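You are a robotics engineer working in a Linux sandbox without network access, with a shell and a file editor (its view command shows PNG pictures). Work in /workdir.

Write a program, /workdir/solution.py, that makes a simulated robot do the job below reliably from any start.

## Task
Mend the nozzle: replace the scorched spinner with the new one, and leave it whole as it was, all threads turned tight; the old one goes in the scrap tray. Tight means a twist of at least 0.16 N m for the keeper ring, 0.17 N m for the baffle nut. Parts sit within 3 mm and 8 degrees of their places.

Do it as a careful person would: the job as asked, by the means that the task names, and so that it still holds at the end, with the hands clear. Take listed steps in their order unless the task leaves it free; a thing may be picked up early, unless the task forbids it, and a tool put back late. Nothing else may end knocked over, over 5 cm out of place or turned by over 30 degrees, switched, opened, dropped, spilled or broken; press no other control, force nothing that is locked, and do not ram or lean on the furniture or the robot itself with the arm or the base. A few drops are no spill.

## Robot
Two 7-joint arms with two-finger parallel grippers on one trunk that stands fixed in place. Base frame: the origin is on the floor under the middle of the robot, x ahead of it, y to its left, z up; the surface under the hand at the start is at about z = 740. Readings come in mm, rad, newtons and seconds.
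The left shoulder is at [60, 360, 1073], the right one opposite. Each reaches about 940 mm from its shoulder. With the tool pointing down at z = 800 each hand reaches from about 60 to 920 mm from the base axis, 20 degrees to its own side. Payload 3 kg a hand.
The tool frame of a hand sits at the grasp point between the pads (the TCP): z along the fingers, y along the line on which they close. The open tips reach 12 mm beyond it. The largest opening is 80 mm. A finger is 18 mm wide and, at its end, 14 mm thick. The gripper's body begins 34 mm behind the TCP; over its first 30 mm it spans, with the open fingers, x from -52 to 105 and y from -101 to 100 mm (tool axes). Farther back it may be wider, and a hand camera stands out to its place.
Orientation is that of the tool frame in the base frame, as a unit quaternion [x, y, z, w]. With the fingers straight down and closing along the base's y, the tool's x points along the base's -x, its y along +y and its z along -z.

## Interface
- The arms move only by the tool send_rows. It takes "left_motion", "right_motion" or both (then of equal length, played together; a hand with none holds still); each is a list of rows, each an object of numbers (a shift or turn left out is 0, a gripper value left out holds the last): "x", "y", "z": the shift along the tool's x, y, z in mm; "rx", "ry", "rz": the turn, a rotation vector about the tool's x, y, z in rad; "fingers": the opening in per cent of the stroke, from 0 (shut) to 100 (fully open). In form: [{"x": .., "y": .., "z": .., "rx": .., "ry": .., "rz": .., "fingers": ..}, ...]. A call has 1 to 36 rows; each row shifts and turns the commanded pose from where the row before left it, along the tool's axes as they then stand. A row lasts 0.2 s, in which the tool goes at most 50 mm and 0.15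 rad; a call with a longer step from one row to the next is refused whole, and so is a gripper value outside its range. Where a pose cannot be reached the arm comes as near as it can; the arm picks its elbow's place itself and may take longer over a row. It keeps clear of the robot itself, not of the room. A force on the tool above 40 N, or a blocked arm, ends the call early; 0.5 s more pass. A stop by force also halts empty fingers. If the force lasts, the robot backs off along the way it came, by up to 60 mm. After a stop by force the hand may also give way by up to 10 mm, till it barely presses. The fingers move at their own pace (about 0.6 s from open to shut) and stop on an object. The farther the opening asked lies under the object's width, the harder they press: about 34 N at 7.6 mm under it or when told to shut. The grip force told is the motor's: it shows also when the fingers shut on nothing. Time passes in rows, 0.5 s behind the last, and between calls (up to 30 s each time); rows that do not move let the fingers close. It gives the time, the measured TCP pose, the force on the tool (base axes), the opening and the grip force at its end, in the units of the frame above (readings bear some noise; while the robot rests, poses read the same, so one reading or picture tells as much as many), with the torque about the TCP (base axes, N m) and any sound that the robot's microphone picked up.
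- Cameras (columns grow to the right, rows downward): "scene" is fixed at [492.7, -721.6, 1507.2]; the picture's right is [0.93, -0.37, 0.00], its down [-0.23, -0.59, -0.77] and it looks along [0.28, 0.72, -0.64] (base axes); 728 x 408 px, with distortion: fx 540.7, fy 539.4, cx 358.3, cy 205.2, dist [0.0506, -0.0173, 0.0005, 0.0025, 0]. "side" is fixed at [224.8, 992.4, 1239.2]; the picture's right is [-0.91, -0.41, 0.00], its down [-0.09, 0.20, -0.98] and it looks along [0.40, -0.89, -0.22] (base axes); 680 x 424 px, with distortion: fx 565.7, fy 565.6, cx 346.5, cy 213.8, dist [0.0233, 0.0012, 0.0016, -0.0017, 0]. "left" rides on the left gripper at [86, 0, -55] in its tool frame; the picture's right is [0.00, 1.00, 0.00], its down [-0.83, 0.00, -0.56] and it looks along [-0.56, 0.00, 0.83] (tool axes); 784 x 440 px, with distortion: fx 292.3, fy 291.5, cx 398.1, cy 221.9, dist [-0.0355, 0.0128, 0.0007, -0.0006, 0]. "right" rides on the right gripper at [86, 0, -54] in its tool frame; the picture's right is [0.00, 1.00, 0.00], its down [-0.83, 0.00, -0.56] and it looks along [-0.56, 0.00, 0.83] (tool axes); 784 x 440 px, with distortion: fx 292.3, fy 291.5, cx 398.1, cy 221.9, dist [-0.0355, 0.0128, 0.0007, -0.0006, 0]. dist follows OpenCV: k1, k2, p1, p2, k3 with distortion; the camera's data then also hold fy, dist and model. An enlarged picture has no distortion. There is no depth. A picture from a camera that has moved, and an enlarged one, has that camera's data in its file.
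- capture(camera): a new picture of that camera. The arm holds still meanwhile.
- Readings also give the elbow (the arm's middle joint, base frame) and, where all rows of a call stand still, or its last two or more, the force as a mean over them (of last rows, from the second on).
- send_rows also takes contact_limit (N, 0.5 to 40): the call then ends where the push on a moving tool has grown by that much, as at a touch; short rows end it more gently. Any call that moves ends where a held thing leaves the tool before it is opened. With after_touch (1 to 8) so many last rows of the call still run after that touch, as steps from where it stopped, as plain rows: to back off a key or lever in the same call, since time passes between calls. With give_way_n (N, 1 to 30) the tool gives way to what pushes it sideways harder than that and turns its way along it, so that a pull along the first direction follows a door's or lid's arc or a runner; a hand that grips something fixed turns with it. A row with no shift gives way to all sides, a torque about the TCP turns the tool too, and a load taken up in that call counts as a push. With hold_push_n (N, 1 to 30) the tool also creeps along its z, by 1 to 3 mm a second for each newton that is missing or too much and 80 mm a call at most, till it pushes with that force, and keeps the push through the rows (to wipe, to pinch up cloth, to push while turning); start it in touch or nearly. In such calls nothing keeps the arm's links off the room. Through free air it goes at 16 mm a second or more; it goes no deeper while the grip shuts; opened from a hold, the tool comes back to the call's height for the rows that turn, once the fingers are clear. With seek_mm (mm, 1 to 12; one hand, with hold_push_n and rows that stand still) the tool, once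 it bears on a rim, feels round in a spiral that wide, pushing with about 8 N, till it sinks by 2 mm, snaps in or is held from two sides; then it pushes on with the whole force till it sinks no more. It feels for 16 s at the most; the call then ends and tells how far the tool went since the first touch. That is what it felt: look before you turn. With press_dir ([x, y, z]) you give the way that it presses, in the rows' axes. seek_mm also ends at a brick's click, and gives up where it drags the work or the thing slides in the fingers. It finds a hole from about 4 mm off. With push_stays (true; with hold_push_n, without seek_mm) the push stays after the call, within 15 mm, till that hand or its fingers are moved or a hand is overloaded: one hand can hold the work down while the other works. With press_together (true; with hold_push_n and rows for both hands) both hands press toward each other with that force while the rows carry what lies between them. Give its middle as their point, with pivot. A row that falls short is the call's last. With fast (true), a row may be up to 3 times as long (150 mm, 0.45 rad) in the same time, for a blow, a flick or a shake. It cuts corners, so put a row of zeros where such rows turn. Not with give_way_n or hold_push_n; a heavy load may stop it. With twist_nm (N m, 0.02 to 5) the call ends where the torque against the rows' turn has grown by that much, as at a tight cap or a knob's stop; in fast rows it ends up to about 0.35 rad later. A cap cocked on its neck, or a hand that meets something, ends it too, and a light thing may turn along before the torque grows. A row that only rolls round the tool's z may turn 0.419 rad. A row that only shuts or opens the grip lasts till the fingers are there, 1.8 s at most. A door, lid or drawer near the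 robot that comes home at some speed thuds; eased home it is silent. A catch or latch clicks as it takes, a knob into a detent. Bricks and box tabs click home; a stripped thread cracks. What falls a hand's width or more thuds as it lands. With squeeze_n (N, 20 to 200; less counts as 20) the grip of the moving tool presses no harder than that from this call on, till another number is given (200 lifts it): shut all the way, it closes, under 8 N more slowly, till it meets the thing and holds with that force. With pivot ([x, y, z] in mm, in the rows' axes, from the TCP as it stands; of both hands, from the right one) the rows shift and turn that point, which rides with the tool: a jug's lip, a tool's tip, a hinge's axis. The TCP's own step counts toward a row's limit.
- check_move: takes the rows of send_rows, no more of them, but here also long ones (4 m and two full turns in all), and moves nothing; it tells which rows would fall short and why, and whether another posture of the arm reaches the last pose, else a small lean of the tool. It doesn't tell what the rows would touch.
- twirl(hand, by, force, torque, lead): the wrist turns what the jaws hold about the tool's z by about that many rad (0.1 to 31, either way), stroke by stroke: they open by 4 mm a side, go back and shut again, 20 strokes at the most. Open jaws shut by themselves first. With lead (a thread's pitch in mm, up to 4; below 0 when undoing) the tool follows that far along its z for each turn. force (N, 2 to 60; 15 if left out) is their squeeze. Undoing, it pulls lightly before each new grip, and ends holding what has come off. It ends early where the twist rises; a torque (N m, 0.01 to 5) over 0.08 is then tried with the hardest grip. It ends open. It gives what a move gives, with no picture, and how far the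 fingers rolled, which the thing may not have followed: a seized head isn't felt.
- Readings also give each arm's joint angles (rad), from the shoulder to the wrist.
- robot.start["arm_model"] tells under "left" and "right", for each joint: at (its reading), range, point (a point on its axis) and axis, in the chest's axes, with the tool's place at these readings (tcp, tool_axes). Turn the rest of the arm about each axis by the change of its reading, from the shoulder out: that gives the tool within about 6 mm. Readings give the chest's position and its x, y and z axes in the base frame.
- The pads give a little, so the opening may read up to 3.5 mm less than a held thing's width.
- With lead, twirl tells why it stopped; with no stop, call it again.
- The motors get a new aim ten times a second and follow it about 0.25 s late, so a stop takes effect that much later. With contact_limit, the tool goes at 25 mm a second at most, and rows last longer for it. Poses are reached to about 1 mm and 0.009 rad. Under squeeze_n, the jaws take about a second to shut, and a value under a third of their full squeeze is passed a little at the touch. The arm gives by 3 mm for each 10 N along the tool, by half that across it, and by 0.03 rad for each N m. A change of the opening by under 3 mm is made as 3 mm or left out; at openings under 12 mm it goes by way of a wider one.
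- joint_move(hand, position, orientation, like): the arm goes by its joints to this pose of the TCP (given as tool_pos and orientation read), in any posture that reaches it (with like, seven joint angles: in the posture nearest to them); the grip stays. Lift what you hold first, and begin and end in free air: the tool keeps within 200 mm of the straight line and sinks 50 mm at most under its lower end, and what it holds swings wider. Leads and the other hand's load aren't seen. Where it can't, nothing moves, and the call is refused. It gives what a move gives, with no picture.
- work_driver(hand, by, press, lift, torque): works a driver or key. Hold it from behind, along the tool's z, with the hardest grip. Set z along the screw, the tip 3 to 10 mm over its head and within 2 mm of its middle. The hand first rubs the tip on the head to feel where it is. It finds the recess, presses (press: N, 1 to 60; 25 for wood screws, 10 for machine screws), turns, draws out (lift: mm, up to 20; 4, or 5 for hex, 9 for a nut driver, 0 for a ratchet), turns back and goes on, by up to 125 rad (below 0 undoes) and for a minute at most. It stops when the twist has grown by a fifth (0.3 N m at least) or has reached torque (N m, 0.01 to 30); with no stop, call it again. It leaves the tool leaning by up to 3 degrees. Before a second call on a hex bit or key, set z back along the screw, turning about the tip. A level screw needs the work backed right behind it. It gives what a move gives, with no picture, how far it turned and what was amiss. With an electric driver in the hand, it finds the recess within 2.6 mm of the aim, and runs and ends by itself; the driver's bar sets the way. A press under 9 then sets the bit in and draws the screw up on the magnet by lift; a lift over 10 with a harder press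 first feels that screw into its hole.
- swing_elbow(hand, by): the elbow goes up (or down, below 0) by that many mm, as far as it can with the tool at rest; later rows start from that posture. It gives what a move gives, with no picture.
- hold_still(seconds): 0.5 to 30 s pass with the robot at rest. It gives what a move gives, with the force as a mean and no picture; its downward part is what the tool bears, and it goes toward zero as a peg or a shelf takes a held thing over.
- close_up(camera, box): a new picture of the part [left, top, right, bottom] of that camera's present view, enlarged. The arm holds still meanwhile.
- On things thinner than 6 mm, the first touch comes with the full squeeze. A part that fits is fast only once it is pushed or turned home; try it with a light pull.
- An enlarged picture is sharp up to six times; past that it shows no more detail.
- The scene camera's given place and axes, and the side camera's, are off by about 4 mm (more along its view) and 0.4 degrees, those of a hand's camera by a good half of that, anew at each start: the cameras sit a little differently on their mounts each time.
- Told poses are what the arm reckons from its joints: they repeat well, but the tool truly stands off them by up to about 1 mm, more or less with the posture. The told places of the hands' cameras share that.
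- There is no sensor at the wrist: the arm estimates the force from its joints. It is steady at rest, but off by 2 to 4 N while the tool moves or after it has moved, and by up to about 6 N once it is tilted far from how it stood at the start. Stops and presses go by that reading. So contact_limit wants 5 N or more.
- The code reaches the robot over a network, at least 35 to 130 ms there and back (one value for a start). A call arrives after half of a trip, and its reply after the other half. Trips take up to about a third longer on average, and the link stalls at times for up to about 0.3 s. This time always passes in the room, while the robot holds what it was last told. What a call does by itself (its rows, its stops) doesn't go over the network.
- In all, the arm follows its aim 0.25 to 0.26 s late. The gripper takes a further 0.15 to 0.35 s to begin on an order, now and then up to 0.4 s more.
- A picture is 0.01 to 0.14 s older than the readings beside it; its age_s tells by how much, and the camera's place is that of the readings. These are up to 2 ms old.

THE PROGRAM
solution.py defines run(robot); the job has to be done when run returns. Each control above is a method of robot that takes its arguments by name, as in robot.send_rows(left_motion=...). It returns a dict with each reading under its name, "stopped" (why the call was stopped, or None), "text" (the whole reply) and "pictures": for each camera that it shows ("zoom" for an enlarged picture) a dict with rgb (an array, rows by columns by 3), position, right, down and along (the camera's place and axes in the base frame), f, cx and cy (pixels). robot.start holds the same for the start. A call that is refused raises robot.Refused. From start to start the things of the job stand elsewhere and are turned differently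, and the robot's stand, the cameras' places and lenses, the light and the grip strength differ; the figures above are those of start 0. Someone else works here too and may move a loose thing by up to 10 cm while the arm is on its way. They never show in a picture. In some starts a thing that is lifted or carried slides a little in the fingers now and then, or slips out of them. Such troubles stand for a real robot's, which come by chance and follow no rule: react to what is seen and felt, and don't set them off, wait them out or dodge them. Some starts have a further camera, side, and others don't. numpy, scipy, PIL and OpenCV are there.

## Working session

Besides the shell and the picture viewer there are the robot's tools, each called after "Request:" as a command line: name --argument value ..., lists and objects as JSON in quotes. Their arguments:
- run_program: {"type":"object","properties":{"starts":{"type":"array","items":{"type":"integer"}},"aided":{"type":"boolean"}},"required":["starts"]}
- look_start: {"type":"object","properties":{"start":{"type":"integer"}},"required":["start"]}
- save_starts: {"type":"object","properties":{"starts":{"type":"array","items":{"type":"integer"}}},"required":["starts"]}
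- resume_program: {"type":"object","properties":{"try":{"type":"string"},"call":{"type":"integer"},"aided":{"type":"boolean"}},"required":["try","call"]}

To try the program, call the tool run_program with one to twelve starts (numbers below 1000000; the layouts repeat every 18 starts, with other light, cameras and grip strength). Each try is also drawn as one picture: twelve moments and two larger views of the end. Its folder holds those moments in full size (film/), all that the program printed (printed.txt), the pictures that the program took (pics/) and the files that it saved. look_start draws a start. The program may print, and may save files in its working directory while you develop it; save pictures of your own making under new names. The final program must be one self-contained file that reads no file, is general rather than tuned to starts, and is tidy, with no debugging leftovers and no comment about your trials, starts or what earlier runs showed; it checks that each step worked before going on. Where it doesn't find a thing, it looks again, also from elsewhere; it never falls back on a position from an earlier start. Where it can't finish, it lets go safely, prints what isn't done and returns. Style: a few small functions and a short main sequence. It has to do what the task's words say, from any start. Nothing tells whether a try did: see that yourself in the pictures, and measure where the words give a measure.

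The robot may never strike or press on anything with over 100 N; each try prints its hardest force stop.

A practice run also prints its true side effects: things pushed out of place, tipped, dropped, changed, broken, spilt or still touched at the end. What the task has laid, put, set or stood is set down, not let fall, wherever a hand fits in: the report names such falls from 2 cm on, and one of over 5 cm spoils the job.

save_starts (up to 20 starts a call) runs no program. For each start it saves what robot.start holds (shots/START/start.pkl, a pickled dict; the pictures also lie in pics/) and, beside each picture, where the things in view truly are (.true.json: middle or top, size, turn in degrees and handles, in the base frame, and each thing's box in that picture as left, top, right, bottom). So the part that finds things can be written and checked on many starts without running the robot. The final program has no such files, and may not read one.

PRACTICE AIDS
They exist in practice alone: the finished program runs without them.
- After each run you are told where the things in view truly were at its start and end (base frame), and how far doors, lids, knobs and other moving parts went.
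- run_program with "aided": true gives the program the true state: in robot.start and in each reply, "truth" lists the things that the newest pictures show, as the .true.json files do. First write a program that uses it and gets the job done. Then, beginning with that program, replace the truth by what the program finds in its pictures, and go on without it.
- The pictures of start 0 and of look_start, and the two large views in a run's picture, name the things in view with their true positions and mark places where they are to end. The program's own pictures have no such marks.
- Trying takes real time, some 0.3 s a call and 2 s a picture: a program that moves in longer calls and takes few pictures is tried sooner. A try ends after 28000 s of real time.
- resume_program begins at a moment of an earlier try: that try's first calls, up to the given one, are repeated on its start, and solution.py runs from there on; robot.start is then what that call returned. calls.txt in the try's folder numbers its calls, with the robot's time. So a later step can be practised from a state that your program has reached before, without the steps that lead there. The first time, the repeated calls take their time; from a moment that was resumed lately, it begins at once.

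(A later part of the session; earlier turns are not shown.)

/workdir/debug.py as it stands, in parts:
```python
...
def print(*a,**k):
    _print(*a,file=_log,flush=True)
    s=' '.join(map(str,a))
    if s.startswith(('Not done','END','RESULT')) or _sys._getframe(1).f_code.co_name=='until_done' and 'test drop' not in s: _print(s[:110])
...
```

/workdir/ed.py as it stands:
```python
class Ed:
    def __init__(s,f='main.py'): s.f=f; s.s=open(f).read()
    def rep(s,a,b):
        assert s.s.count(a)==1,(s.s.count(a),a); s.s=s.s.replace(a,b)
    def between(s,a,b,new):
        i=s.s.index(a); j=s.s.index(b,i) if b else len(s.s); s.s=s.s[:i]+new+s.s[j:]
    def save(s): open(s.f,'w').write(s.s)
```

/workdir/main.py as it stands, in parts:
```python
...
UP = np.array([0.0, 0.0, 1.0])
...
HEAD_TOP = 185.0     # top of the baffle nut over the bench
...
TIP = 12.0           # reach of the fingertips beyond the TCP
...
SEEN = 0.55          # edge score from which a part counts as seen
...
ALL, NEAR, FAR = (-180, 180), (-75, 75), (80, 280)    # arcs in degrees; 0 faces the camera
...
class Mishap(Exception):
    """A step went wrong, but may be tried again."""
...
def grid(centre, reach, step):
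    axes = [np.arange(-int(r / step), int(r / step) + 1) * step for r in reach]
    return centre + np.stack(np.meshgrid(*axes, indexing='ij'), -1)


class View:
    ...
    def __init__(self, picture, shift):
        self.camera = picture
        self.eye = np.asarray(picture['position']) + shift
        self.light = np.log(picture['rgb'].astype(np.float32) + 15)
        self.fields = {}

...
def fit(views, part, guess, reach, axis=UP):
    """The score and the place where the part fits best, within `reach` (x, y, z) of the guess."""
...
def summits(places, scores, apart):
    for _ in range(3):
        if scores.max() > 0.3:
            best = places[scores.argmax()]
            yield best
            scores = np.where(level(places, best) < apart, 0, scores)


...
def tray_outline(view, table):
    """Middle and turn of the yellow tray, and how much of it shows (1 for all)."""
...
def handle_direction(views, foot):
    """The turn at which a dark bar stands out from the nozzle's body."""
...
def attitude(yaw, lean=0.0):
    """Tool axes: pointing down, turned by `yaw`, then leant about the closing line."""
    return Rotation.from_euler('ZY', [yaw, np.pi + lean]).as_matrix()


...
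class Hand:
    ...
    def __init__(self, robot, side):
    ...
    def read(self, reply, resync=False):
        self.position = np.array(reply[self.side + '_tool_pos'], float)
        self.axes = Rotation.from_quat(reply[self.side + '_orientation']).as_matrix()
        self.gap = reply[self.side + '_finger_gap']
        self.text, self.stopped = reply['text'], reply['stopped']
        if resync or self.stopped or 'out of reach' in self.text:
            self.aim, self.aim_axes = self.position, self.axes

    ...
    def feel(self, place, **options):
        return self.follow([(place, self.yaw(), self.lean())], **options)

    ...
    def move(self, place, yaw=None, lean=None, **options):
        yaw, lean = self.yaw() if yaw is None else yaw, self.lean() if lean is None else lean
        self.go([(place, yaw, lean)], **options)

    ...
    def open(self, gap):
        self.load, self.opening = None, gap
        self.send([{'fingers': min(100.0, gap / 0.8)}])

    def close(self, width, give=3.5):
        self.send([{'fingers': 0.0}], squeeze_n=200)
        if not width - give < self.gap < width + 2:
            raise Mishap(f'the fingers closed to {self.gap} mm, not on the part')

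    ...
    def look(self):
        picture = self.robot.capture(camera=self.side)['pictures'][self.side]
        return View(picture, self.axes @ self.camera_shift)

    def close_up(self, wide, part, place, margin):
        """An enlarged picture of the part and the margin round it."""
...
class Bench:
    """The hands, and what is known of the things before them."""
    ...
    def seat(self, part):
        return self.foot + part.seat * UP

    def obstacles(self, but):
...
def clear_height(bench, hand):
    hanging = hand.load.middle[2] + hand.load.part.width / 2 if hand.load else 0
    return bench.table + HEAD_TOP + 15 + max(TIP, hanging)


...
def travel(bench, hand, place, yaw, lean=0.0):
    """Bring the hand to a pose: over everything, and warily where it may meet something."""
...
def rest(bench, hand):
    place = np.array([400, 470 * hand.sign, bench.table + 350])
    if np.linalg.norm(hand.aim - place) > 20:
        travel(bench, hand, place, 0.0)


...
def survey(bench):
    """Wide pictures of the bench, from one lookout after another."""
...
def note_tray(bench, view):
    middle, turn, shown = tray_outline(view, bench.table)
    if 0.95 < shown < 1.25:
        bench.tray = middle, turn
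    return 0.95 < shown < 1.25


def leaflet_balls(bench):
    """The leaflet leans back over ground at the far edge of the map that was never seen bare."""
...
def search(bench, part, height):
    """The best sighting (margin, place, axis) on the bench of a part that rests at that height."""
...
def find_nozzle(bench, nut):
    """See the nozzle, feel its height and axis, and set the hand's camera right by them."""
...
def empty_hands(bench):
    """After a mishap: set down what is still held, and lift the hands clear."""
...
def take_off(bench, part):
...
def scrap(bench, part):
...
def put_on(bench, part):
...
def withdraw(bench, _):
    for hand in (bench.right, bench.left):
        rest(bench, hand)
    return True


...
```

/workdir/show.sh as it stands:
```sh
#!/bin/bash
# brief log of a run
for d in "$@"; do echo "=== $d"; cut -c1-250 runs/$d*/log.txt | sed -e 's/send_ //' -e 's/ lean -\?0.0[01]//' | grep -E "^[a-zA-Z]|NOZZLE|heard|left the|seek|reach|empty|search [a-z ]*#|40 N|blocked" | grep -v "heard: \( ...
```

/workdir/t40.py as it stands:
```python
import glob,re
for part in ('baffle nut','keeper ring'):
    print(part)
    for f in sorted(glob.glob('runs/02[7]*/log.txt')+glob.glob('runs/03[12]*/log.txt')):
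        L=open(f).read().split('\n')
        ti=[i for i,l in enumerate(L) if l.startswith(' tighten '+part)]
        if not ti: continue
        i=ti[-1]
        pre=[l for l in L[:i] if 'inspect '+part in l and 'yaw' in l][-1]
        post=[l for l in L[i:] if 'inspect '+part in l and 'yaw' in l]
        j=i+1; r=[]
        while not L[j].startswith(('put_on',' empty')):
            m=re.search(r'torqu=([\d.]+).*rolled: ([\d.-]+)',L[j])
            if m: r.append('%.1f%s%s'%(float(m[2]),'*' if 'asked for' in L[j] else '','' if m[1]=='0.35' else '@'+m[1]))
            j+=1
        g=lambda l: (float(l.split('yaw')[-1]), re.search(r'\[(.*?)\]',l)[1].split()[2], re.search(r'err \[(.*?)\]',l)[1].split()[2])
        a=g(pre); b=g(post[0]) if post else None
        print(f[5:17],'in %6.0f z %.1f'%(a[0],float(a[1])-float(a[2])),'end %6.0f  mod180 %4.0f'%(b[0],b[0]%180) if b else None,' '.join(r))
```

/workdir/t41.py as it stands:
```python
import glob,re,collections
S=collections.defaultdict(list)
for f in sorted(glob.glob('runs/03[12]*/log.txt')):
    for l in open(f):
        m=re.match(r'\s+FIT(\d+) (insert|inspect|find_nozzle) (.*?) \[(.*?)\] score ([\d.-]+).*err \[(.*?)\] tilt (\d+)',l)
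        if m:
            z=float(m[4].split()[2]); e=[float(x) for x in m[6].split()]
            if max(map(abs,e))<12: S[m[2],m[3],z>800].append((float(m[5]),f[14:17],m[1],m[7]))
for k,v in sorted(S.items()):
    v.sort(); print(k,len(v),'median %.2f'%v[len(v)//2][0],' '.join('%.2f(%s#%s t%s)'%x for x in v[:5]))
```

```bash
cd /workdir; sed -i 's/runs\/03\[12\]\*/runs\/034*/; s/runs\/02\[7\]\*/runs\/nono*/' t40.py t41.py; python3 t40.py; python3 t41.py | cut -c1-130; grep -c "^ search" runs/034*/log.txt | tr '\n' ' '; ./show.sh 034_start143 034_start137 | cut -c1-1500
```

```text
baffle nut
034_start135 in    164 z 919.0 end    141  mod180  141 17.3 15.7 4.6* 0.0*
034_start136 in    165 z 919.0 end    145  mod180  145 17.6 15.7 4.5* 0.0*
034_start137 in    165 z 919.0 end    143  mod180  143 17.3 15.7 4.7* 0.0*
034_start138 in    164 z 919.0 end    143  mod180  143 17.1 16.1 4.5 0.2* 0.0*
034_start139 in    165 z 919.0 end    144  mod180  144 17.1 15.7 4.7* 0.0*
034_start140 in    164 z 919.0 end    146  mod180  146 17.1 15.9 5.0* 0.4*
034_start141 in    165 z 919.0 end    142  mod180  142 17.3 15.7 4.8* 3.6*
034_start142 in    165 z 919.0 end    142  mod180  142 17.1 15.7 5.0* 0.0*
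034_start143 in    165 z 919.0 end    144  mod180  144 17.1 15.7 5.0* 4.0 1.1*
034_start144 in    164 z 919.0 end    145  mod180  145 17.5 15.7 4.8* 0.0*
034_start145 in    165 z 919.0 end    143  mod180  143 17.1 16.1 4.8* 4.7 4.0 3.7*
034_start146 in    165 z 919.0 end    146  mod180  146 17.6 15.7 6.0* 0.0*
keeper ring
034_start135 in    160 z 894.5 end    159  mod180  159 17.3 1.5* 0.0*
034_start136 in    -17 z 894.5 end    -18  mod180  162 17.1 2.1* 0.0*
034_start137 in    162 z 894.5 end    160  mod180  160 17.3 1.7* 0.0*
034_start138 in    163 z 894.5 end    161  mod180  161 16.9 2.0* 0.0*
034_start139 in    152 z 894.5 end    151  mod180  151 16.9 2.1* 0.0*
034_start140 in     45 z 894.5 end     45  mod180   45 16.9 2.2* 0.0*
034_start141 in    153 z 894.5 end    152  mod180  152 16.9 1.9* 0.0*
034_start142 in    -19 z 894.5 end    -20  mod180  160 17.1 1.5* 0.0*
034_start143 in      1 z 894.5 end      1  mod180    1 17.1 1.8* 0.0*
034_start144 in    -14 z 894.5 end    -16  mod180  164 17.5 1.5* 0.0*
034_start145 in    146 z 894.5 end    146  mod180  146 16.9 2.1* 0.4*
034_start146 in    162 z 894.5 end    161  mod180  161 17.1 2.1* 0.0*
('find_nozzle', 'rubber bumper', True) 12 median 0.75 0.69(142#2 t0) 0.72(136#4 t0) 0.72(145#4 t0) 0.73(135#2 t0) 0.73(146#3 t0)
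('inspect', 'baffle disc', False) 24 median 0.92 0.86(135#10 t0) 0.87(135#23 t0) 0.88(137#15 t0) 0.88(145#13 t0) 0.88(145#26 t0)
('inspect', 'baffle disc', True) 24 median 0.84 0.79(137#35 t0) 0.80(135#25 t0) 0.80(137#14 t0) 0.81(143#32 t0) 0.82(135#9 t0)
('inspect', 'baffle nut', False) 24 median 0.90 0.86(137#36 t0) 0.86(145#11 t0) 0.87(137#13 t0) 0.87(144#13 t0) 0.87(145#29 t0)
('inspect', 'baffle nut', True) 36 median 0.77 0.72(136#29 t0) 0.72(138#30 t0) 0.72(142#29 t0) 0.72(144#33 t0) 0.73(135#28 t0)
('inspect', 'keeper ring', False) 25 median 1.02 0.95(135#19 t0) 0.96(145#22 t0) 0.97(135#12 t0) 0.97(137#17 t0) 0.97(145#15 t0)
('inspect', 'keeper ring', True) 36 median 0.78 0.67(135#22 t0) 0.70(145#25 t0) 0.71(139#28 t0) 0.72(135#11 t0) 0.72(144#26 t0)
('inspect', 'new spinner', False) 18 median 1.04 0.91(137#25 t0) 0.93(142#16 t0) 0.95(146#17 t0) 0.97(135#16 t0) 0.97(145#18 t0)
('inspect', 'new spinner', True) 12 median 0.67 0.62(143#25 t0) 0.63(145#21 t0) 0.64(136#18 t0) 0.65(135#18 t0) 0.65(146#20 t0)
('inspect', 'rubber bumper', False) 26 median 0.97 0.20(137#40 t90) 0.22(137#11 t90) 0.87(136#30 t0) 0.90(136#7 t0) 0.90(142#31 t0
('inspect', 'rubber bumper', True) 37 median 0.76 0.58(143#38 t5) 0.72(142#6 t0) 0.73(135#32 t0) 0.73(136#32 t0) 0.73(137#6 t0)
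('inspect', 'scorched spinner', False) 19 median 0.90 0.68(143#22 t0) 0.77(135#15 t0) 0.78(138#16 t0) 0.79(139#16 t0) 0.80(139#17 
('inspect', 'scorched spinner', True) 12 median 0.59 0.57(137#18 t0) 0.58(135#13 t0) 0.58(139#15 t0) 0.58(142#14 t0) 0.58(143#20 t
runs/034_start135/log.txt:2 runs/034_start136/log.txt:2 runs/034_start137/log.txt:4 runs/034_start138/log.txt:2 runs/034_start139/log.txt:3 runs/034_start140/log.txt:3 runs/034_start141/log.txt:2 runs/034_start142/log.txt:2 runs/034_start143/log.txt:2 runs/034_start144/log.txt:2 runs/034_start145/log.txt:2 runs/034_start146/log.txt:2 === 034_start143
find_nozzle nut #0; search bumper #0; NOZZLE [760. -39.8 740.4] handle 250.00000000000003 shift [-2.75 1.75 3.75] tray (array([804.46, 221.51, 744. ]), np.float64(2.1699716859670364));take_stock new spinner #38; search new spinner #49;-bumper #54;-bumper #69;-nut #76;-nut #98;-disc #103;-disc #119;-keeper #126;-keeper #146;scrap scorched spinner #151;scrap scorched spinner #167;scrap scorched spinner #191;+new spinner #198;+new spinner #219;+keeper #222;+keeper #241;+keeper #254;+disc #258;+disc #277;+nut #280;+nut #299;+nut #316;+bumper #320;+bumper #336;+bumper #352;+bumper #369;+bumper #379;END sim 1205 s, real 552 s, cpu 22;
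=== 034_start137
find_nozzle nut #0; search bumper #0; NOZZLE [759.8 -89.4 740.2] handle 250.00000000000003 shift [-1.35 0.5 0.7 ] tray (array([753.52, 152.44, 744. ]), np.float64(2.131959721938063));take_stock new spinner #26; search new spinner #37;-bumper #42; #53 74s right=36 conta=10 [612.5, 30.7, 980.3] yaw 0.60 F [1.0, -0.5, 1.4] gap 16.4 >> heard: thud / stopped in row 1 (right hand): the held thing left the tool; the commanded pose is now the measured one;bumper: it slipped out of the fingers; empty_hands #53;-bumper #53; search bumper #53;-nut #66;-nut #88;-disc #93;-disc #109;-keeper #114;-keeper #134;scrap scorched spinner #139;scrap scorched spinner #155;scrap scorched spinner #179;+new spinner #184;+new spinner #205; #219 622s right=6 [737.4, -166.8, 971.0] yaw 0.06 F [1.0, -0.4, -1.7] gap 3.9 >> heard: thud / stopped in row 4 (right hand): the held thing left the tool; the commanded pose is now the measured one;new spinner: it slipped out of the fingers; empty_hands #219;+new spinner #219; search new spinner #219;+new spinner #243;+new spinner #263;+keeper #266;+keeper #285;+keeper #298;+disc #302;+disc #321;+nut #324;+nut #343;+nut #358;+bumper #362;+bumper #383;+bumper #401; #410 1190s right=17 conta=24 [760.0, -89.4, 898.0] yaw 0.01 F [-2.7, -2.0, 3.7] gap 57.7 >> heard: snap / stopped in row 17 (right hand): touch;+bumper #411;END sim 1197 s, real 548 s, cpu 27;
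```

```bash
cd /workdir; sed -n '/^put_on rubber bumper #320/,$p' runs/034_start143/log.txt | cut -c1-190 | sed 's/send_ //' | head -75; grep -B3 -A8 -E "FIT(11|40) " runs/034_start137/log.txt | cut -c1-170
```

```text
put_on rubber bumper #320
 choose rubber bumper #320
  plan (array([554.96, -19.33, 795.4 ]), np.float64(0.5999999999999985), 0.0)
 choose rubber bumper #321
  plan (array([554.96, -19.33, 795.4 ]), np.float64(0.5999999999999985), 0.0)
    #323 1096s right=6 [554.4, -20.6, 952.2] yaw 0.60 lean -0.01 F [-0.1, -1.8, -2.0] gap 37.7 
    #324 1101s right=22 conta=10 [554.8, -19.4, 849.7] yaw 0.60 lean 0.01 F [-0.3, -1.6, -3.0] gap 37.7 
  FIT37 inspect rubber bumper [568.82 -40.11 740.4 ] score 0.98 d_guess [-0.25 -0.15  0.  ] err [-0.18 -0.11  0.4 ] tilt 0 yaw 15.0
      alt [-0. -0. -1.] [568.47 -39.96 740.4 ] score 0.52 err [-0.53  0.04  0.4 ]
 grasp rubber bumper #326
 choose rubber bumper #326
  plan (array([554.71, -19.48, 795.4 ]), np.float64(0.5999999999999985), 0.0)
    #328 1103s right=1 [554.7, -19.4, 849.8] yaw 0.60 lean 0.01 F [-0.3, -1.6, -3.1] gap 23.6 
    #329 1106s right=14 conta=8 [554.1, -18.9, 795.1] yaw 0.60 lean 0.01 F [0.6, -2.0, -2.5] gap 23.6 
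    #330 1107s right=1 squee=200 [554.0, -18.7, 795.2] yaw 0.60 lean 0.01 F [0.3, -1.6, -2.4] gap 9.1 
 lift rubber bumper #330
    #331 1108s right=3 [554.4, -19.5, 815.4] yaw 0.60 lean 0.01 F [0.3, -1.5, -3.8] gap 9.1 
 insert rubber bumper #331
    #332 1111s right=11 [554.4, -20.4, 997.4] yaw 0.60 lean 0.01 F [0.1, -3.0, -3.4] gap 9.1 
    #333 1113s right=6 [759.0, -14.6, 1000.6] yaw -0.00 lean -0.00 F [-0.3, -1.8, -3.1] gap 9.1 
    #334 1114s right=3 [759.3, -14.8, 987.3] yaw -0.00 lean -0.00 F [0.4, -2.0, -2.0] gap 9.0 
    #335 1120s right=25 conta=6 [759.9, -14.7, 940.4] yaw -0.00 lean -0.00 F [0.0, -1.7, -3.0] gap 9.0 
    #336 1121s right=1 [759.9, -14.7, 940.5] yaw -0.00 lean -0.00 F [0.1, -1.7, -2.5] gap 21.0 
put_on rubber bumper #336
    #337 1122s right=2 [760.0, -14.8, 952.4] yaw -0.00 lean -0.00 F [0.6, -1.5, -3.0] gap 21.0 
    #338 1123s right=1 [759.8, -40.4, 965.6] yaw -0.00 lean -0.00 F [0.8, -2.2, -2.2] gap 21.0 
  FIT38 inspect rubber bumper [760.8  -38.65 865.55] score 0.58 d_guess [ 0.8   1.15 -6.65] err [-1.2   0.35  0.55] tilt 5 yaw -15.0
 grasp rubber bumper #340
    #341 1124s right=1 [760.1, -39.7, 965.5] yaw -0.00 lean -0.00 F [0.9, -1.5, -2.0] gap 73.7 
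    #342 1125s right=1 [760.1, -39.8, 961.8] yaw -0.00 lean -0.00 F [-0.3, -2.0, -1.9] gap 73.7 
    #343 1128s right=14 conta=8 [760.1, -39.6, 907.4] yaw -0.00 lean -0.00 F [-0.1, -1.4, -2.5] gap 73.7 
    #344 1130s right=1 squee=200 [759.9, -38.8, 907.1] yaw -0.00 lean 0.00 F [-0.5, -2.1, -2.5] gap 58.0 
 lift rubber bumper #344
    #345 1134s right=16 conta=30 [759.9, -39.3, 984.1] yaw -0.00 lean 0.00 F [0.1, -1.1, -2.7] gap 57.9 
 park #345
 choose rubber bumper #345
  plan (array([569.92, -40.06, 781.95]), np.float64(0.5999999999999985), 0.0)
    #347 1136s right=5 [570.3, -40.3, 984.2] yaw 0.59 lean -0.00 F [-0.4, -1.8, -3.0] gap 57.9 
    #348 1145s right=36 conta=10 [569.8, -39.3, 805.6] yaw 0.59 lean -0.00 F [0.2, -2.2, -3.1] gap 57.9 
    #349 1146s right=2 conta=10 [569.0, -39.6, 796.8] yaw 0.59 lean -0.00 F [-0.3, -1.6, -3.5] gap 57.9 
    #350 1148s right=13 conta=6 [569.0, -39.4, 784.7] yaw 0.59 lean -0.00 F [1.2, -2.2, -3.1] gap 57.9 >> stopped in row 8 (right hand): touch
    #351 1149s right=1 [569.0, -39.4, 784.6] yaw 0.59 lean -0.00 F [1.2, -2.1, -3.3] gap 71.0 
    #352 1151s right=4 [569.5, -40.2, 814.6] yaw 0.59 lean -0.00 F [0.7, -3.5, -2.9] gap 71.0 
put_on rubber bumper #352
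 choose rubber bumper #352
  plan (array([554.97, -18.71, 795.4 ]), np.float64(0.5999999999999985), 0.0)
 choose rubber bumper #353
  plan (array([554.97, -18.71, 795.4 ]), np.float64(0.5999999999999985), 0.0)
    #355 1154s right=8 [569.3, -40.0, 953.3] yaw 0.59 lean -0.00 F [0.7, -1.5, -2.9] gap 71.0 
    #356 1155s right=1 [555.5, -19.2, 952.7] yaw 0.60 lean 0.01 F [0.4, -0.8, -2.7] gap 71.0 
    #357 1160s right=22 conta=10 [554.9, -18.8, 849.8] yaw 0.60 lean -0.00 F [0.2, -2.1, -2.0] gap 71.0 
  FIT39 inspect rubber bumper [569.48 -40.59 740.4 ] score 0.97 d_guess [ 0.4  -1.25  0.  ] err [-0.52 -0.59  0.4 ] tilt 0 yaw 19.0
      alt [-0. -0. -1.] [569.08 -40.74 740.4 ] score 0.52 err [-0.92 -0.74  0.4 ]
 grasp rubber bumper #359
 choose rubber bumper #359
  plan (array([555.37, -19.96, 795.4 ]), np.float64(0.5999999999999985), 0.0)
    #361 1163s right=1 [554.9, -18.8, 849.9] yaw 0.60 lean -0.00 F [0.2, -2.0, -2.0] gap 24.2 
    #362 1166s right=14 conta=8 [556.0, -20.2, 794.9] yaw 0.60 lean -0.00 F [0.5, -1.3, -2.1] gap 24.2 
    #363 1168s right=1 squee=200 [555.9, -20.2, 794.9] yaw 0.60 lean -0.00 F [0.1, -1.0, -2.0] gap 9.1 
 lift rubber bumper #363
    #364 1169s right=3 [555.6, -20.0, 814.9] yaw 0.60 lean -0.00 F [0.4, -2.0, -3.8] gap 9.1 
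 insert rubber bumper #364
    #365 1172s right=11 [555.7, -20.1, 997.8] yaw 0.60 lean -0.00 F [1.0, -2.8, -2.7] gap 9.1 
    #366 1173s right=6 [760.5, -14.4, 999.7] yaw -0.00 lean 0.01 F [0.9, -1.6, -3.1] gap 9.1 
    #367 1174s right=3 [760.4, -14.1, 987.0] yaw -0.00 lean 0.01 F [1.0, -3.0, -3.4] gap 9.1 
    #368 1180s right=25 conta=6 [760.8, -14.5, 939.9] yaw -0.00 lean 0.01 F [1.1, -1.4, -2.4] gap 9.1 
    #369 1181s right=1 [760.5, -14.0, 939.8] yaw -0.00 lean 0.01 F [1.1, -1.3, -1.4] gap 21.1 
put_on rubber bumper #369
    #370 1182s right=2 [760.6, -13.9, 952.3] yaw -0.00 lean 0.01 F [-0.1, -2.5, -2.3] gap 21.1 
    #371 1184s right=1 [760.6, -38.5, 965.9] yaw -0.00 lean -0.01 F [0.1, -2.8, -3.0] gap 21.1 
  FIT40 inspect rubber bumper [760.   -39.55 857.35] score 0.79 d_guess [  0.     0.25 -14.85] err [0.   0.45 0.35] tilt 0 yaw -17.0
 grasp rubber bumper #373
    #374 1186s right=1 [759.9, -39.7, 965.5] yaw -0.00 lean -0.01 F [0.3, -2.0, -3.1] gap 74.2 
    #375 1187s right=1 [759.2, -40.1, 954.0] yaw -0.00 lean -0.01 F [0.8, -0.9, -1.4] gap 74.2 
    #376 1190s right=14 conta=8 [759.7, -40.0, 897.6] yaw -0.00 lean 0.00 F [0.2, -2.6, -0.7] gap 74.2 
 choose rubber bumper #61
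  plan (array([636.23,  57.6 , 776.9 ]), np.float64(2.849999999999998), -0.45)
    #64 84s send_ right=22 [632.2, 58.8, 952.9] yaw 2.85 lean -0.00 F [0.3, -2.2, -0.9] gap 80.1 
  FIT11 inspect rubber bumper [633.9  63.6 740.2] score 0.22 d_guess [1. 5. 0.] err [ 1.9  4.6 -2.8] tilt 90 yaw -109.0
      alt [ 0.91 -0.41  0.  ] [633.25  58.8  740.2 ] score 0.46 err [ 1.25 -0.2  -0.3 ]
      alt [ 0.97 -0.26  0.  ] [633.3   59.35 740.2 ] score 0.46 err [ 1.3   0.35 -0.3 ]
      alt [ 0.93 -0.36  0.  ] [632.9   59.35 740.2 ] score 0.72 err [ 0.9   0.35 -0.3 ]
      alt [ 0.95 -0.31  0.  ] [632.75  59.2  740.2 ] score 0.75 err [ 0.75  0.2  -0.3 ]
take_off baffle nut #66
    #67 90s send_ right=21 [758.5, -88.5, 979.0] yaw 0.00 lean 0.01 F [1.1, 0.2, 0.3] gap 80.1 
  FIT12 inspect baffle nut [760.35 -89.65 912.05] score 0.77 d_guess [ 0.55 -0.25 -8.55] err [ 0.35  0.35 -0.95] tilt 0 yaw -20.0
 grasp baffle nut #69
--
 choose rubber bumper #363
  plan (array([636.08,  58.2 , 776.9 ]), np.float64(2.849999999999998), -0.45)
    #366 1106s send_ right=21 [632.7, 59.2, 953.2] yaw 2.86 lean 0.00 F [0.4, -1.1, -1.3] gap 37.7 
  FIT40 inspect rubber bumper [623.65  59.45 740.2 ] score 0.20 d_guess [-9.1   0.25  0.  ] err [-8.35  0.45 -2.8 ] tilt 90 yaw -109.0
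      alt [ 0.91 -0.41  0.  ] [633.6   59.45 740.2 ] score 0.45 err [ 1.6   0.45 -0.3 ]
      alt [ 0.97 -0.26  0.  ] [633.3  59.5 740.2] score 0.46 err [ 1.3  0.5 -0.3]
      alt [ 0.93 -0.36  0.  ] [632.75  59.45 740.2 ] score 0.72 err [ 0.75  0.45 -0.3 ]
      alt [ 0.95 -0.31  0.  ] [632.75  59.45 740.2 ] score 0.75 err [ 0.75  0.45 -0.3 ]
 grasp rubber bumper #368
 choose rubber bumper #368
  plan (array([636.08,  58.45, 776.9 ]), np.float64(2.849999999999998), -0.45)
    #370 1108s send_ right=1 [632.7, 59.0, 953.2] yaw 2.85 lean 0.00 F [0.4, -0.7, -1.4] gap 73.6 
```

```bash
cd /workdir; cp main.py main_v4.py; cat > e44.py <<'EOF'
from ed import Ed
e=Ed()
e.between('"""Mend the fog nozzle','from contextlib','''"""Mend the fog nozzle: swap its scorched spinner for the new one and rebuild the head.

Every step first looks at its part, then does the next thing that is missing, and is
repeated until a look shows that it is done.

Lengths are in mm and angles in rad. The place of a part is the point under its middle, and
its axis is the way its top points. Parts are found by laying their outlines over the edges
in the pictures of the hand cameras.
"""
''')
e.rep('''def grid(centre, reach, step):
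''','''def grid(centre, reach, step):
    """A block of points round the centre, out to `reach` (x, y, z)."""
''')
e.rep('''def summits(places, scores, apart):
''','''def summits(places, scores, apart):
    """Up to three places, well apart, where the scores are highest."""
''')
e.rep('''    def __init__(self, robot):
        self.left, self.right''','''    def __init__(self, robot):
        self.robot = robot
        self.left, self.right''')
e.rep('''    def obstacles(self, but):
''','''    def obstacles(self, but):
        """Balls (x, y, z, radius) that cover all that is known to stand there, but for one part."""
''')
e.rep('''def clear_height(bench, hand):
''','''def clear_height(bench, hand):
    """The height of the TCP at which fingers and load pass over the nozzle."""
''')
e.rep('''def note_tray(bench, view):
    middle, turn, shown = tray_outline(view, bench.table)
    if 0.95 < shown < 1.25:
        bench.tray = middle, turn
    return 0.95 < shown < 1.25
''','''def note_tray(bench, view):
    """Note where the tray is, if the picture shows all of it."""
    middle, turn, shown = tray_outline(view, bench.table)
    whole = 0.95 < shown < 1.25
    if whole:
        bench.tray = middle, turn
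    return whole
''')
e.between("def find_nozzle(","# ---------------------------------------------------------------- handling",'''def see_nozzle(bench, hand):
    """Where the hand's camera takes the bumper to sit."""
    bumper = bench.bumper
    guess = search(bench, bumper, bench.table + bumper.seat)[1]
    if guess is None:
        raise Mishap('the nozzle is nowhere to be seen')
    views, top = [], HEAD_TOP - bumper.seat
    for over in (60, 22):
        travel(bench, hand, guess + (top + over) * UP, 0.0)
        views.append(hand.close_up(hand.look(), bumper, guess, 10))
    bore = bench.nut.top[0][0], top, ALL
    score, place = fit(views, replace(bumper, top=(*bumper.top, bore)), guess, (9, 9, 6))
    if score < SEEN - 0.1:
        raise Mishap('the head of the nozzle is not clear to see')
    return place


def feel_nozzle(bench, hand, top):
    """Touch the nut from above and pinch it both ways, for the nozzle's height and axis."""
    nut, views = bench.nut, []
    hand.open(0)
    if not hand.feel(top + (TIP - 8) * UP, step=1.5, contact_limit=6):
        raise Mishap('the top of the nozzle was not felt')
    top[2] = hand.position[2] - TIP
    for yaw, across in ((np.pi / 2, 0), (0.0, 1)):
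        hand.move(top + 60 * UP, yaw)
        hand.open(nut.width + 20)
        views.append(hand.look())
        hand.move(top + (nut.grip - nut.height) * UP, step=5, contact_limit=10)
        hand.close(nut.width)
        top[across] = hand.position[across]
        hand.open(nut.width + 20)
        hand.move(hand.aim + 25 * UP)
    bench.foot = top - HEAD_TOP * UP
    bench.table, bench.handle = bench.foot[2], handle_direction(views, bench.foot)


''')
e.between("def take_stock(","def take_off(",'''def find_nozzle(bench):
    """See and feel the nozzle, and set the hand's camera right by the difference."""
    hand = bench.right
    seen = see_nozzle(bench, hand)
    feel_nozzle(bench, hand, np.array([*seen[:2], bench.table + HEAD_TOP]))
    hand.camera_shift = hand.camera_shift + (bench.seat(bench.bumper) - seen) @ attitude(0.0)
    for part in bench.parts[:-1]:
        part.at, part.fast = bench.seat(part), True
    return True


def take_stock(bench, part):
    """Picture the bench as it stands, and find the part on it."""
    bench.before = list(survey(bench))
    bench.leaflet = leaflet_balls(bench)
    _, part.at, part.axis = search(bench, part, bench.table)
    if part.at is None:
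        raise Mishap('it is nowhere to be seen')
    return True


''')
e.rep('''def take_off(bench, part):
''','''def take_off(bench, part):
    """Done once the part is seen on the bench."""
''')
e.rep('''def scrap(bench, part):
''','''def scrap(bench, part):
    """Done once the part is seen in the tray. It changes hands by way of the bench."""
''')
e.rep('''def put_on(bench, part):
''','''def put_on(bench, part):
    """Done once the part is seen on its seat, and was turned tight or pressed home if it needs that."""
''')
e.between("def withdraw(","",'''def withdraw(bench):
    empty_hands(bench)
    for hand in (bench.right, bench.left):
        rest(bench, hand)
    return True


def until_done(bench, words, step, *parts):
    """Repeat a step until it finds nothing left to do, tidying up after each mishap."""
    mishaps, untidy = 0, False
    for _ in range(16):
        try:
            if untidy:
                empty_hands(bench)
            untidy = False
            if mishaps >= 6:
                break
            if step(bench, *parts):
                return True
        except (Mishap, bench.robot.Refused) as mishap:
            print(f'{words}: {mishap}')
            mishaps, untidy = mishaps + 1, True
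    return False


def run(robot):
    bench = Bench(robot)
    head = [bench.bumper, bench.nut, bench.disc, bench.keeper]
    steps = [('find the nozzle', find_nozzle),
             ('find the new spinner', take_stock, bench.new),
             *((f'take off the {part.name}', take_off, part) for part in head),
             ('scrap the scorched spinner', scrap, bench.old),
             *((f'put on the {part.name}', put_on, part) for part in [bench.new, *reversed(head)])]
    while steps and until_done(bench, *steps[0]):
        steps.pop(0)
    until_done(bench, 'withdraw the hands', withdraw)
    for words, *_ in steps:
        print('Not done:', words)
''')
e.save()
EOF
python3 e44.py; python3 -c "import main"; awk 'length>108 {print FILENAME": "FNR": "length}' main.py; diff main_v4.py main.py | wc -l; wc -l main.py
```

```text
136
1041 main.py
```

```bash
cd /workdir; cat > e45.py <<'EOF'
from ed import Ed
e=Ed()
e.rep("np.array([*seen[:2], bench.table + HEAD_TOP]))","seen + (HEAD_TOP - bench.bumper.seat) * UP)")
e.rep("hand.feel(top + (TIP - 8) * UP, step=1.5","hand.feel(top + (TIP - 12) * UP, step=1.5")
e.rep("hand.feel(top + (TIP - 12) * UP, step=1.5","hand.feel(top, step=1.5")
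e.save()
EOF
python3 e45.py; python3 -c "import main"; cp main.py solution.py; grep -n -i -E "truth|debug|trial |start [0-9]|open\(.*['\"]|pickle" solution.py; python3 - <<'EOF'
import ast,re
s=open('/workdir/solution.py').read(); t=ast.parse(s)
names=[n.name for n in ast.walk(t) if isinstance(n,(ast.FunctionDef,ast.ClassDef))]+[x.id for n in t.body if isinstance(n,ast.Assign) for tg in n.targets for x in ast.walk(tg) if isinstance(x,ast.Name)]
print('unused:',[n for n in names if len(re.findall(r'\b'+n+r'\b',s))<2])
print(sorted(((n.end_lineno-n.lineno+1,n.name) for n in ast.walk(t) if isinstance(n,ast.FunctionDef)),reverse=True)[:8])
EOF
```

```text
unused: ['run']
[(20, 'scrap'), (20, 'plan_grip'), (19, 'unscrew'), (19, 'put_on'), (19, 'inspect'), (19, 'insert'), (18, 'feel_nozzle'), (18, 'edges')]
```

Request:
run_program --starts '[200,201,202,203,204,205,206,207,208,209,210,211]'

```text
start 200: the program ran to its end; ended at 1179 s after 391 calls; force stops 0; side effects: none; picture: runs/035_start200/film.png
truly, at the start (base frame, mm): spinner middle [653.0, -28.0, 748.0], turned -59.0 degrees; baffle disc middle [660.0, -140.0, 909.0], turned -20.0 degrees; keeper ring middle [660.0, -140.0, 897.0], turned -20.0 degrees; baffle nut middle [660.0, -140.0, 919.0], turned -20.0 degrees; rubber bumper middle [660.0, -140.0, 883.0], turned -20.0 degrees; scrap top [788.0, 103.0, 744.0], turned -65.0 degrees
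truly, at the end (base frame, mm): spinner middle [659.0, -140.0, 888.0], turned -33.0 degrees; baffle disc middle [659.0, -140.0, 909.0], turned -20.0 degrees; keeper ring middle [660.0, -140.0, 897.0], turned -72.0 degrees; baffle nut middle [660.0, -140.0, 919.0], turned 140.0 degrees; rubber bumper middle [660.0, -140.0, 883.0], turned -10.0 degrees; scorched spinner middle [795.0, 107.0, 752.0], turned 30.0 degrees; scrap top [788.0, 103.0, 744.0], turned -65.0 degrees
take off the keeper ring: it slipped out of the fingers

start 201: the program ran to its end; ended at 1207 s after 409 calls; force stops 0; side effects: none; picture: runs/035_start201/film.png
truly, at the start (base frame, mm): spinner middle [651.0, 12.0, 748.0], turned 10.0 degrees; baffle disc middle [760.0, -140.0, 909.0], turned -20.0 degrees; keeper ring middle [760.0, -140.0, 897.0], turned -20.0 degrees; baffle nut middle [760.0, -140.0, 919.0], turned -20.0 degrees; rubber bumper middle [760.0, -140.0, 883.0], turned -20.0 degrees; scrap top [802.0, 82.0, 744.0], turned 155.0 degrees
truly, at the end (base frame, mm): spinner middle [760.0, -140.0, 888.0], turned -24.0 degrees; baffle disc middle [760.0, -140.0, 909.0], turned -12.0 degrees; keeper ring middle [760.0, -140.0, 897.0], turned 161.0 degrees; baffle nut middle [760.0, -140.0, 919.0], turned 142.0 degrees; rubber bumper middle [760.0, -140.0, 883.0], turned -5.0 degrees; scorched spinner middle [807.0, 83.0, 752.0], turned 92.0 degrees; scrap top [802.0, 82.0, 744.0], turned 155.0 degrees
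take off the baffle disc: it slipped out of the fingers
put on the rubber bumper: it slipped out of the fingers

start 202: the program ran to its end; ended at 1064 s after 346 calls; force stops 0; side effects: none; picture: runs/035_start202/film.png
truly, at the start (base frame, mm): spinner middle [712.0, -22.0, 748.0], turned -114.0 degrees; baffle disc middle [660.0, -140.0, 909.0], turned -20.0 degrees; keeper ring middle [660.0, -140.0, 897.0], turned -20.0 degrees; baffle nut middle [660.0, -140.0, 919.0], turned -20.0 degrees; rubber bumper middle [660.0, -140.0, 883.0], turned -20.0 degrees; scrap top [721.0, 114.0, 744.0], turned -103.0 degrees; scrap tray middle [721.0, 114.0, 755.0], turned -103.0 degrees
truly, at the end (base frame, mm): spinner middle [660.0, -139.0, 888.0], turned 127.0 degrees; baffle disc middle [660.0, -140.0, 909.0], turned -20.0 degrees; keeper ring middle [660.0, -140.0, 897.0], turned -56.0 degrees; baffle nut middle [660.0, -140.0, 919.0], turned 141.0 degrees; rubber bumper middle [660.0, -140.0, 883.0], turned -15.0 degrees; scorched spinner middle [723.0, 116.0, 752.0], turned 178.0 degrees; scrap top [720.0, 114.0, 744.0], turned -103.0 degrees

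start 203: the program ran to its end; ended at 1113 s after 338 calls; force stops 0; side effects: none; picture: runs/035_start203/film.png
truly, at the start (base frame, mm): spinner middle [743.0, -38.0, 748.0], turned -11.0 degrees; baffle disc middle [710.0, -140.0, 909.0], turned -20.0 degrees; keeper ring middle [710.0, -140.0, 897.0], turned -20.0 degrees; baffle nut middle [710.0, -140.0, 919.0], turned -20.0 degrees; rubber bumper middle [710.0, -140.0, 883.0], turned -20.0 degrees; scrap top [575.0, 9.0, 744.0], turned 135.0 degrees
truly, at the end (base frame, mm): spinner middle [710.0, -140.0, 888.0], turned -114.0 degrees; baffle disc middle [710.0, -140.0, 909.0], turned -79.0 degrees; keeper ring middle [710.0, -140.0, 897.0], turned -143.0 degrees; baffle nut middle [710.0, -140.0, 919.0], turned 143.0 degrees; rubber bumper middle [710.0, -140.0, 883.0], turned -27.0 degrees; scorched spinner middle [579.0, 7.0, 752.0], turned 57.0 degrees; scrap top [575.0, 9.0, 744.0], turned 135.0 degrees

start 204: the program ran to its end; ended at 1023 s after 332 calls; force stops 0; side effects: none; picture: runs/035_start204/film.png
truly, at the start (base frame, mm): spinner middle [547.0, 13.0, 748.0], turned 163.0 degrees; baffle disc middle [760.0, -90.0, 909.0], turned -20.0 degrees; keeper ring middle [760.0, -90.0, 897.0], turned -20.0 degrees; baffle nut middle [760.0, -90.0, 919.0], turned -20.0 degrees; rubber bumper middle [760.0, -90.0, 883.0], turned -20.0 degrees; scrap top [746.0, 65.0, 744.0], turned -100.0 degrees
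truly, at the end (base frame, mm): spinner middle [760.0, -89.0, 888.0], turned 121.0 degrees; baffle disc middle [760.0, -90.0, 909.0], turned -29.0 degrees; keeper ring middle [760.0, -90.0, 897.0], turned -22.0 degrees; baffle nut middle [760.0, -90.0, 919.0], turned 144.0 degrees; rubber bumper middle [760.0, -90.0, 883.0], turned -16.0 degrees; scorched spinner middle [750.0, 68.0, 752.0], turned -165.0 degrees; scrap top [747.0, 65.0, 744.0], turned -100.0 degrees

start 205: the program ran to its end; ended at 1156 s after 350 calls; force stops 0; side effects: none; picture: runs/035_start205/film.png
truly, at the start (base frame, mm): spinner middle [694.0, -162.0, 748.0], turned 35.0 degrees; baffle disc middle [760.0, -90.0, 909.0], turned -20.0 degrees; keeper ring middle [760.0, -90.0, 897.0], turned -20.0 degrees; baffle nut middle [760.0, -90.0, 919.0], turned -20.0 degrees; rubber bumper middle [760.0, -90.0, 883.0], turned -20.0 degrees; scrap top [596.0, 116.0, 744.0], turned 18.0 degrees; scrap tray middle [596.0, 116.0, 755.0], turned 18.0 degrees
truly, at the end (base frame, mm): spinner middle [761.0, -90.0, 888.0], turned 2.0 degrees; baffle disc middle [760.0, -90.0, 909.0], turned -20.0 degrees; keeper ring middle [760.0, -90.0, 897.0], turned 163.0 degrees; baffle nut middle [760.0, -90.0, 919.0], turned 141.0 degrees; rubber bumper middle [760.0, -90.0, 883.0], turned -9.0 degrees; scorched spinner middle [596.0, 120.0, 752.0], turned 57.0 degrees; scrap top [596.0, 116.0, 744.0], turned 18.0 degrees

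start 206: the program ran to its end; ended at 1079 s after 346 calls; force stops 0; side effects: none; picture: runs/035_start206/film.png
truly, at the start (base frame, mm): spinner middle [473.0, 128.0, 748.0], turned 109.0 degrees; baffle disc middle [660.0, 10.0, 909.0], turned -20.0 degrees; keeper ring middle [660.0, 10.0, 897.0], turned -20.0 degrees; baffle nut middle [660.0, 10.0, 919.0], turned -20.0 degrees; rubber bumper middle [660.0, 10.0, 883.0], turned -20.0 degrees; scorched spinner middle [660.0, 10.0, 888.0], turned -20.0 degrees; scrap top [717.0, 167.0, 744.0], turned -170.0 degrees
truly, at the end (base frame, mm): spinner middle [660.0, 11.0, 888.0], turned 58.0 degrees; baffle disc middle [660.0, 10.0, 909.0], turned -21.0 degrees; keeper ring middle [660.0, 10.0, 897.0], turned -21.0 degrees; baffle nut middle [660.0, 10.0, 919.0], turned 151.0 degrees; rubber bumper middle [660.0, 10.0, 883.0], turned -18.0 degrees; scorched spinner middle [720.0, 165.0, 752.0], turned -35.0 degrees; scrap top [717.0, 167.0, 744.0], turned -170.0 degrees
take off the baffle nut: it slipped out of the fingers
take off the keeper ring: it slipped out of the fingers

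start 207: the program ran to its end; ended at 1139 s after 339 calls; force stops 0; side effects: none; picture: runs/035_start207/film.png
truly, at the start (base frame, mm): spinner middle [567.0, -103.0, 748.0], turned 20.0 degrees; baffle disc middle [660.0, -190.0, 909.0], turned -20.0 degrees; keeper ring middle [660.0, -190.0, 897.0], turned -20.0 degrees; baffle nut middle [660.0, -190.0, 919.0], turned -20.0 degrees; rubber bumper middle [660.0, -190.0, 883.0], turned -20.0 degrees; scrap top [814.0, 48.0, 744.0], turned -63.0 degrees
truly, at the end (base frame, mm): spinner middle [660.0, -191.0, 888.0], turned 12.0 degrees; baffle disc middle [660.0, -190.0, 909.0], turned -20.0 degrees; keeper ring middle [660.0, -190.0, 897.0], turned -21.0 degrees; baffle nut middle [660.0, -190.0, 919.0], turned 146.0 degrees; rubber bumper middle [660.0, -190.0, 883.0], turned -16.0 degrees; scorched spinner middle [818.0, 45.0, 752.0], turned 49.0 degrees; scrap top [815.0, 48.0, 744.0], turned -63.0 degrees

start 208: the program ran to its end; ended at 1095 s after 327 calls; force stops 0; side effects: none; picture: runs/035_start208/film.png
truly, at the start (base frame, mm): spinner middle [548.0, -133.0, 748.0], turned -115.0 degrees; baffle disc middle [660.0, -140.0, 909.0], turned -20.0 degrees; keeper ring middle [660.0, -140.0, 897.0], turned -20.0 degrees; baffle nut middle [660.0, -140.0, 919.0], turned -20.0 degrees; rubber bumper middle [660.0, -140.0, 883.0], turned -20.0 degrees; scrap top [707.0, 92.0, 744.0], turned -107.0 degrees; scrap tray middle [707.0, 92.0, 755.0], turned -107.0 degrees
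truly, at the end (base frame, mm): spinner middle [660.0, -140.0, 888.0], turned -90.0 degrees; baffle disc middle [660.0, -140.0, 909.0], turned -9.0 degrees; keeper ring middle [660.0, -140.0, 897.0], turned 147.0 degrees; baffle nut middle [660.0, -140.0, 919.0], turned 144.0 degrees; rubber bumper middle [660.0, -140.0, 883.0], turned -30.0 degrees; scorched spinner middle [712.0, 94.0, 752.0], turned -3.0 degrees; scrap top [707.0, 92.0, 744.0], turned -107.0 degrees

start 209: the program ran to its end; ended at 1118 s after 362 calls; force stops 0; side effects: none; picture: runs/035_start209/film.png
truly, at the start (base frame, mm): spinner middle [774.0, -219.0, 748.0], turned -48.0 degrees; baffle disc middle [760.0, -90.0, 909.0], turned -20.0 degrees; keeper ring middle [760.0, -90.0, 897.0], turned -20.0 degrees; baffle nut middle [760.0, -90.0, 919.0], turned -20.0 degrees; rubber bumper middle [760.0, -90.0, 883.0], turned -20.0 degrees; scrap top [752.0, 150.0, 744.0], turned -57.0 degrees; scrap tray middle [752.0, 150.0, 755.0], turned -57.0 degrees
truly, at the end (base frame, mm): spinner middle [760.0, -90.0, 888.0], turned -134.0 degrees; baffle disc middle [760.0, -90.0, 909.0], turned -11.0 degrees; keeper ring middle [760.0, -90.0, 897.0], turned -19.0 degrees; baffle nut middle [760.0, -90.0, 919.0], turned 146.0 degrees; rubber bumper middle [760.0, -90.0, 883.0], turned -19.0 degrees; scorched spinner middle [758.0, 147.0, 752.0], turned 58.0 degrees; scrap top [752.0, 150.0, 744.0], turned -57.0 degrees

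start 210: the program ran to its end; ended at 1071 s after 334 calls; force stops 0; side effects: none; picture: runs/035_start210/film.png
truly, at the start (base frame, mm): spinner middle [517.0, 83.0, 748.0], turned 5.0 degrees; baffle disc middle [660.0, -40.0, 909.0], turned -20.0 degrees; keeper ring middle [660.0, -40.0, 897.0], turned -20.0 degrees; baffle nut middle [660.0, -40.0, 919.0], turned -20.0 degrees; rubber bumper middle [660.0, -40.0, 883.0], turned -20.0 degrees; scrap top [728.0, 221.0, 744.0], turned -76.0 degrees
truly, at the end (base frame, mm): spinner middle [660.0, -41.0, 888.0], turned -37.0 degrees; baffle disc middle [660.0, -39.0, 909.0], turned -20.0 degrees; keeper ring middle [660.0, -40.0, 897.0], turned 167.0 degrees; baffle nut middle [660.0, -40.0, 919.0], turned 142.0 degrees; rubber bumper middle [660.0, -40.0, 883.0], turned -16.0 degrees; scorched spinner middle [733.0, 219.0, 752.0], turned 57.0 degrees; scrap top [728.0, 221.0, 744.0], turned -76.0 degrees

start 211: the program ran to its end; ended at 1181 s after 341 calls; force stops 0; side effects: none; picture: runs/035_start211/film.png
truly, at the start (base frame, mm): spinner middle [571.0, 132.0, 748.0], turned 45.0 degrees; baffle disc middle [660.0, -90.0, 909.0], turned -20.0 degrees; keeper ring middle [660.0, -90.0, 897.0], turned -20.0 degrees; baffle nut middle [660.0, -90.0, 919.0], turned -20.0 degrees; rubber bumper middle [660.0, -90.0, 883.0], turned -20.0 degrees; scrap top [718.0, 156.0, 744.0], turned -110.0 degrees
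truly, at the end (base frame, mm): spinner middle [660.0, -90.0, 888.0], turned 9.0 degrees; baffle disc middle [660.0, -89.0, 909.0], turned -20.0 degrees; keeper ring middle [660.0, -90.0, 897.0], turned 165.0 degrees; baffle nut middle [660.0, -90.0, 919.0], turned 142.0 degrees; rubber bumper middle [660.0, -90.0, 883.0], turned -16.0 degrees; scorched spinner middle [721.0, 154.0, 752.0], turned 41.0 degrees; scrap top [718.0, 156.0, 744.0], turned -110.0 degrees
```

View /workdir/runs/035_start201/film.png

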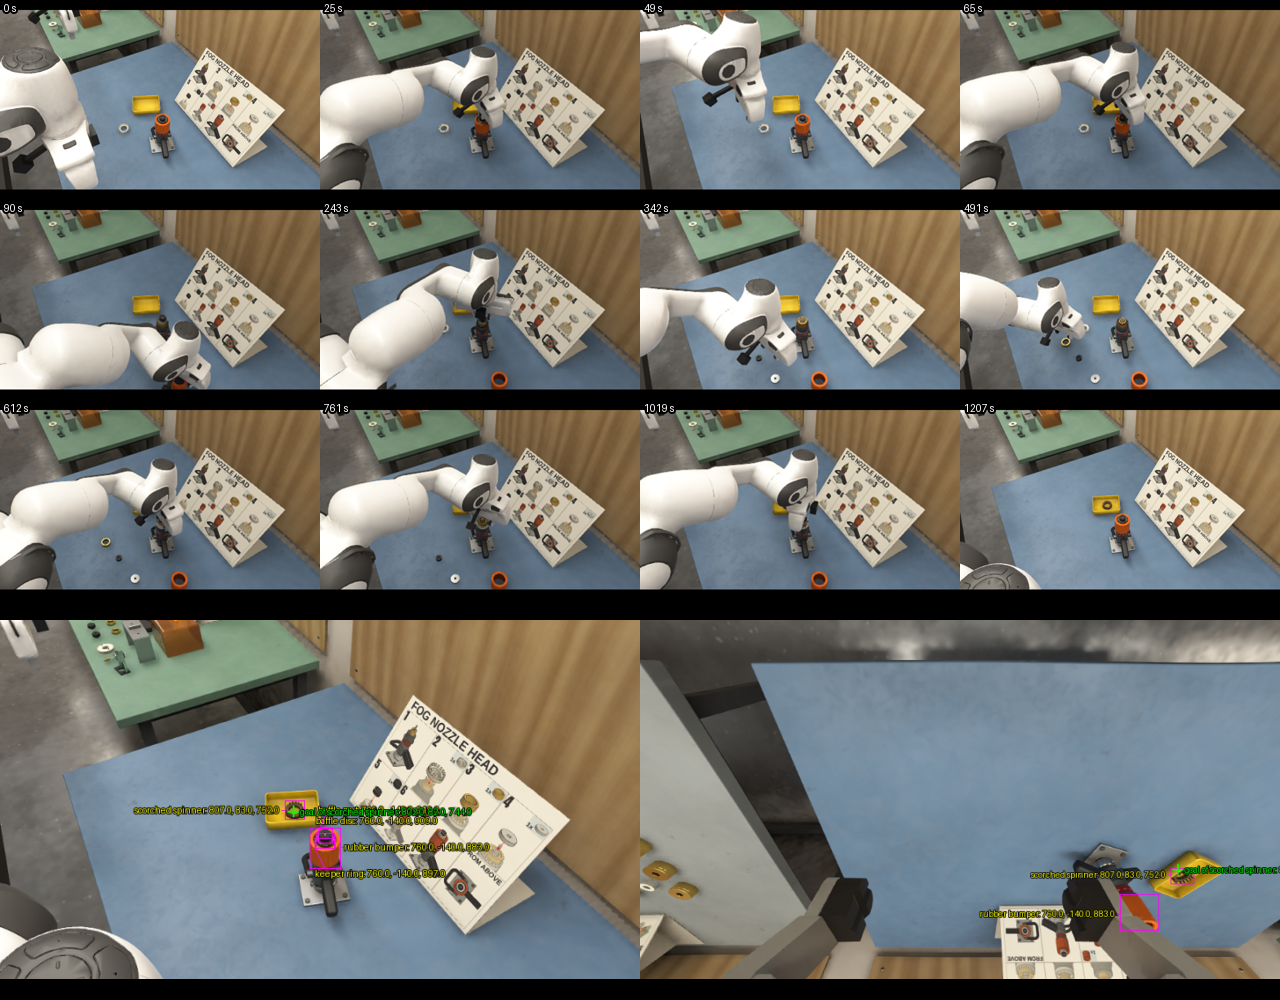

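```bash
cd /workdir; cp solution.py final_035.py; ls runs/035_start206/pics | tail -3; ls runs/035_start206/pics | wc -l; tail -4 runs/035_start206/calls.txt; tail -2 runs/035_start211/calls.txt;  tail -2 runs/035_start200/calls.txt; for s in 200 201 202 203 204 205 206 207 208 209 210 211; do echo -n "$s:$(grep -c twirl runs/035_start$s/calls.txt) "; done
```

```text
380_right.png
381_zoom.json
381_zoom.png
170
343 1075.3 s send_rows
344 1075.3 s capture
345 1075.4 s close_up
346 1079.1 s send_rows
340 1176.8 s close_up
341 1180.6 s send_rows
390 1175.8 s close_up
391 1179.5 s send_rows
200:13 201:14 202:12 203:12 204:12 205:14 206:12 207:15 208:13 209:12 210:12 211:14 
```

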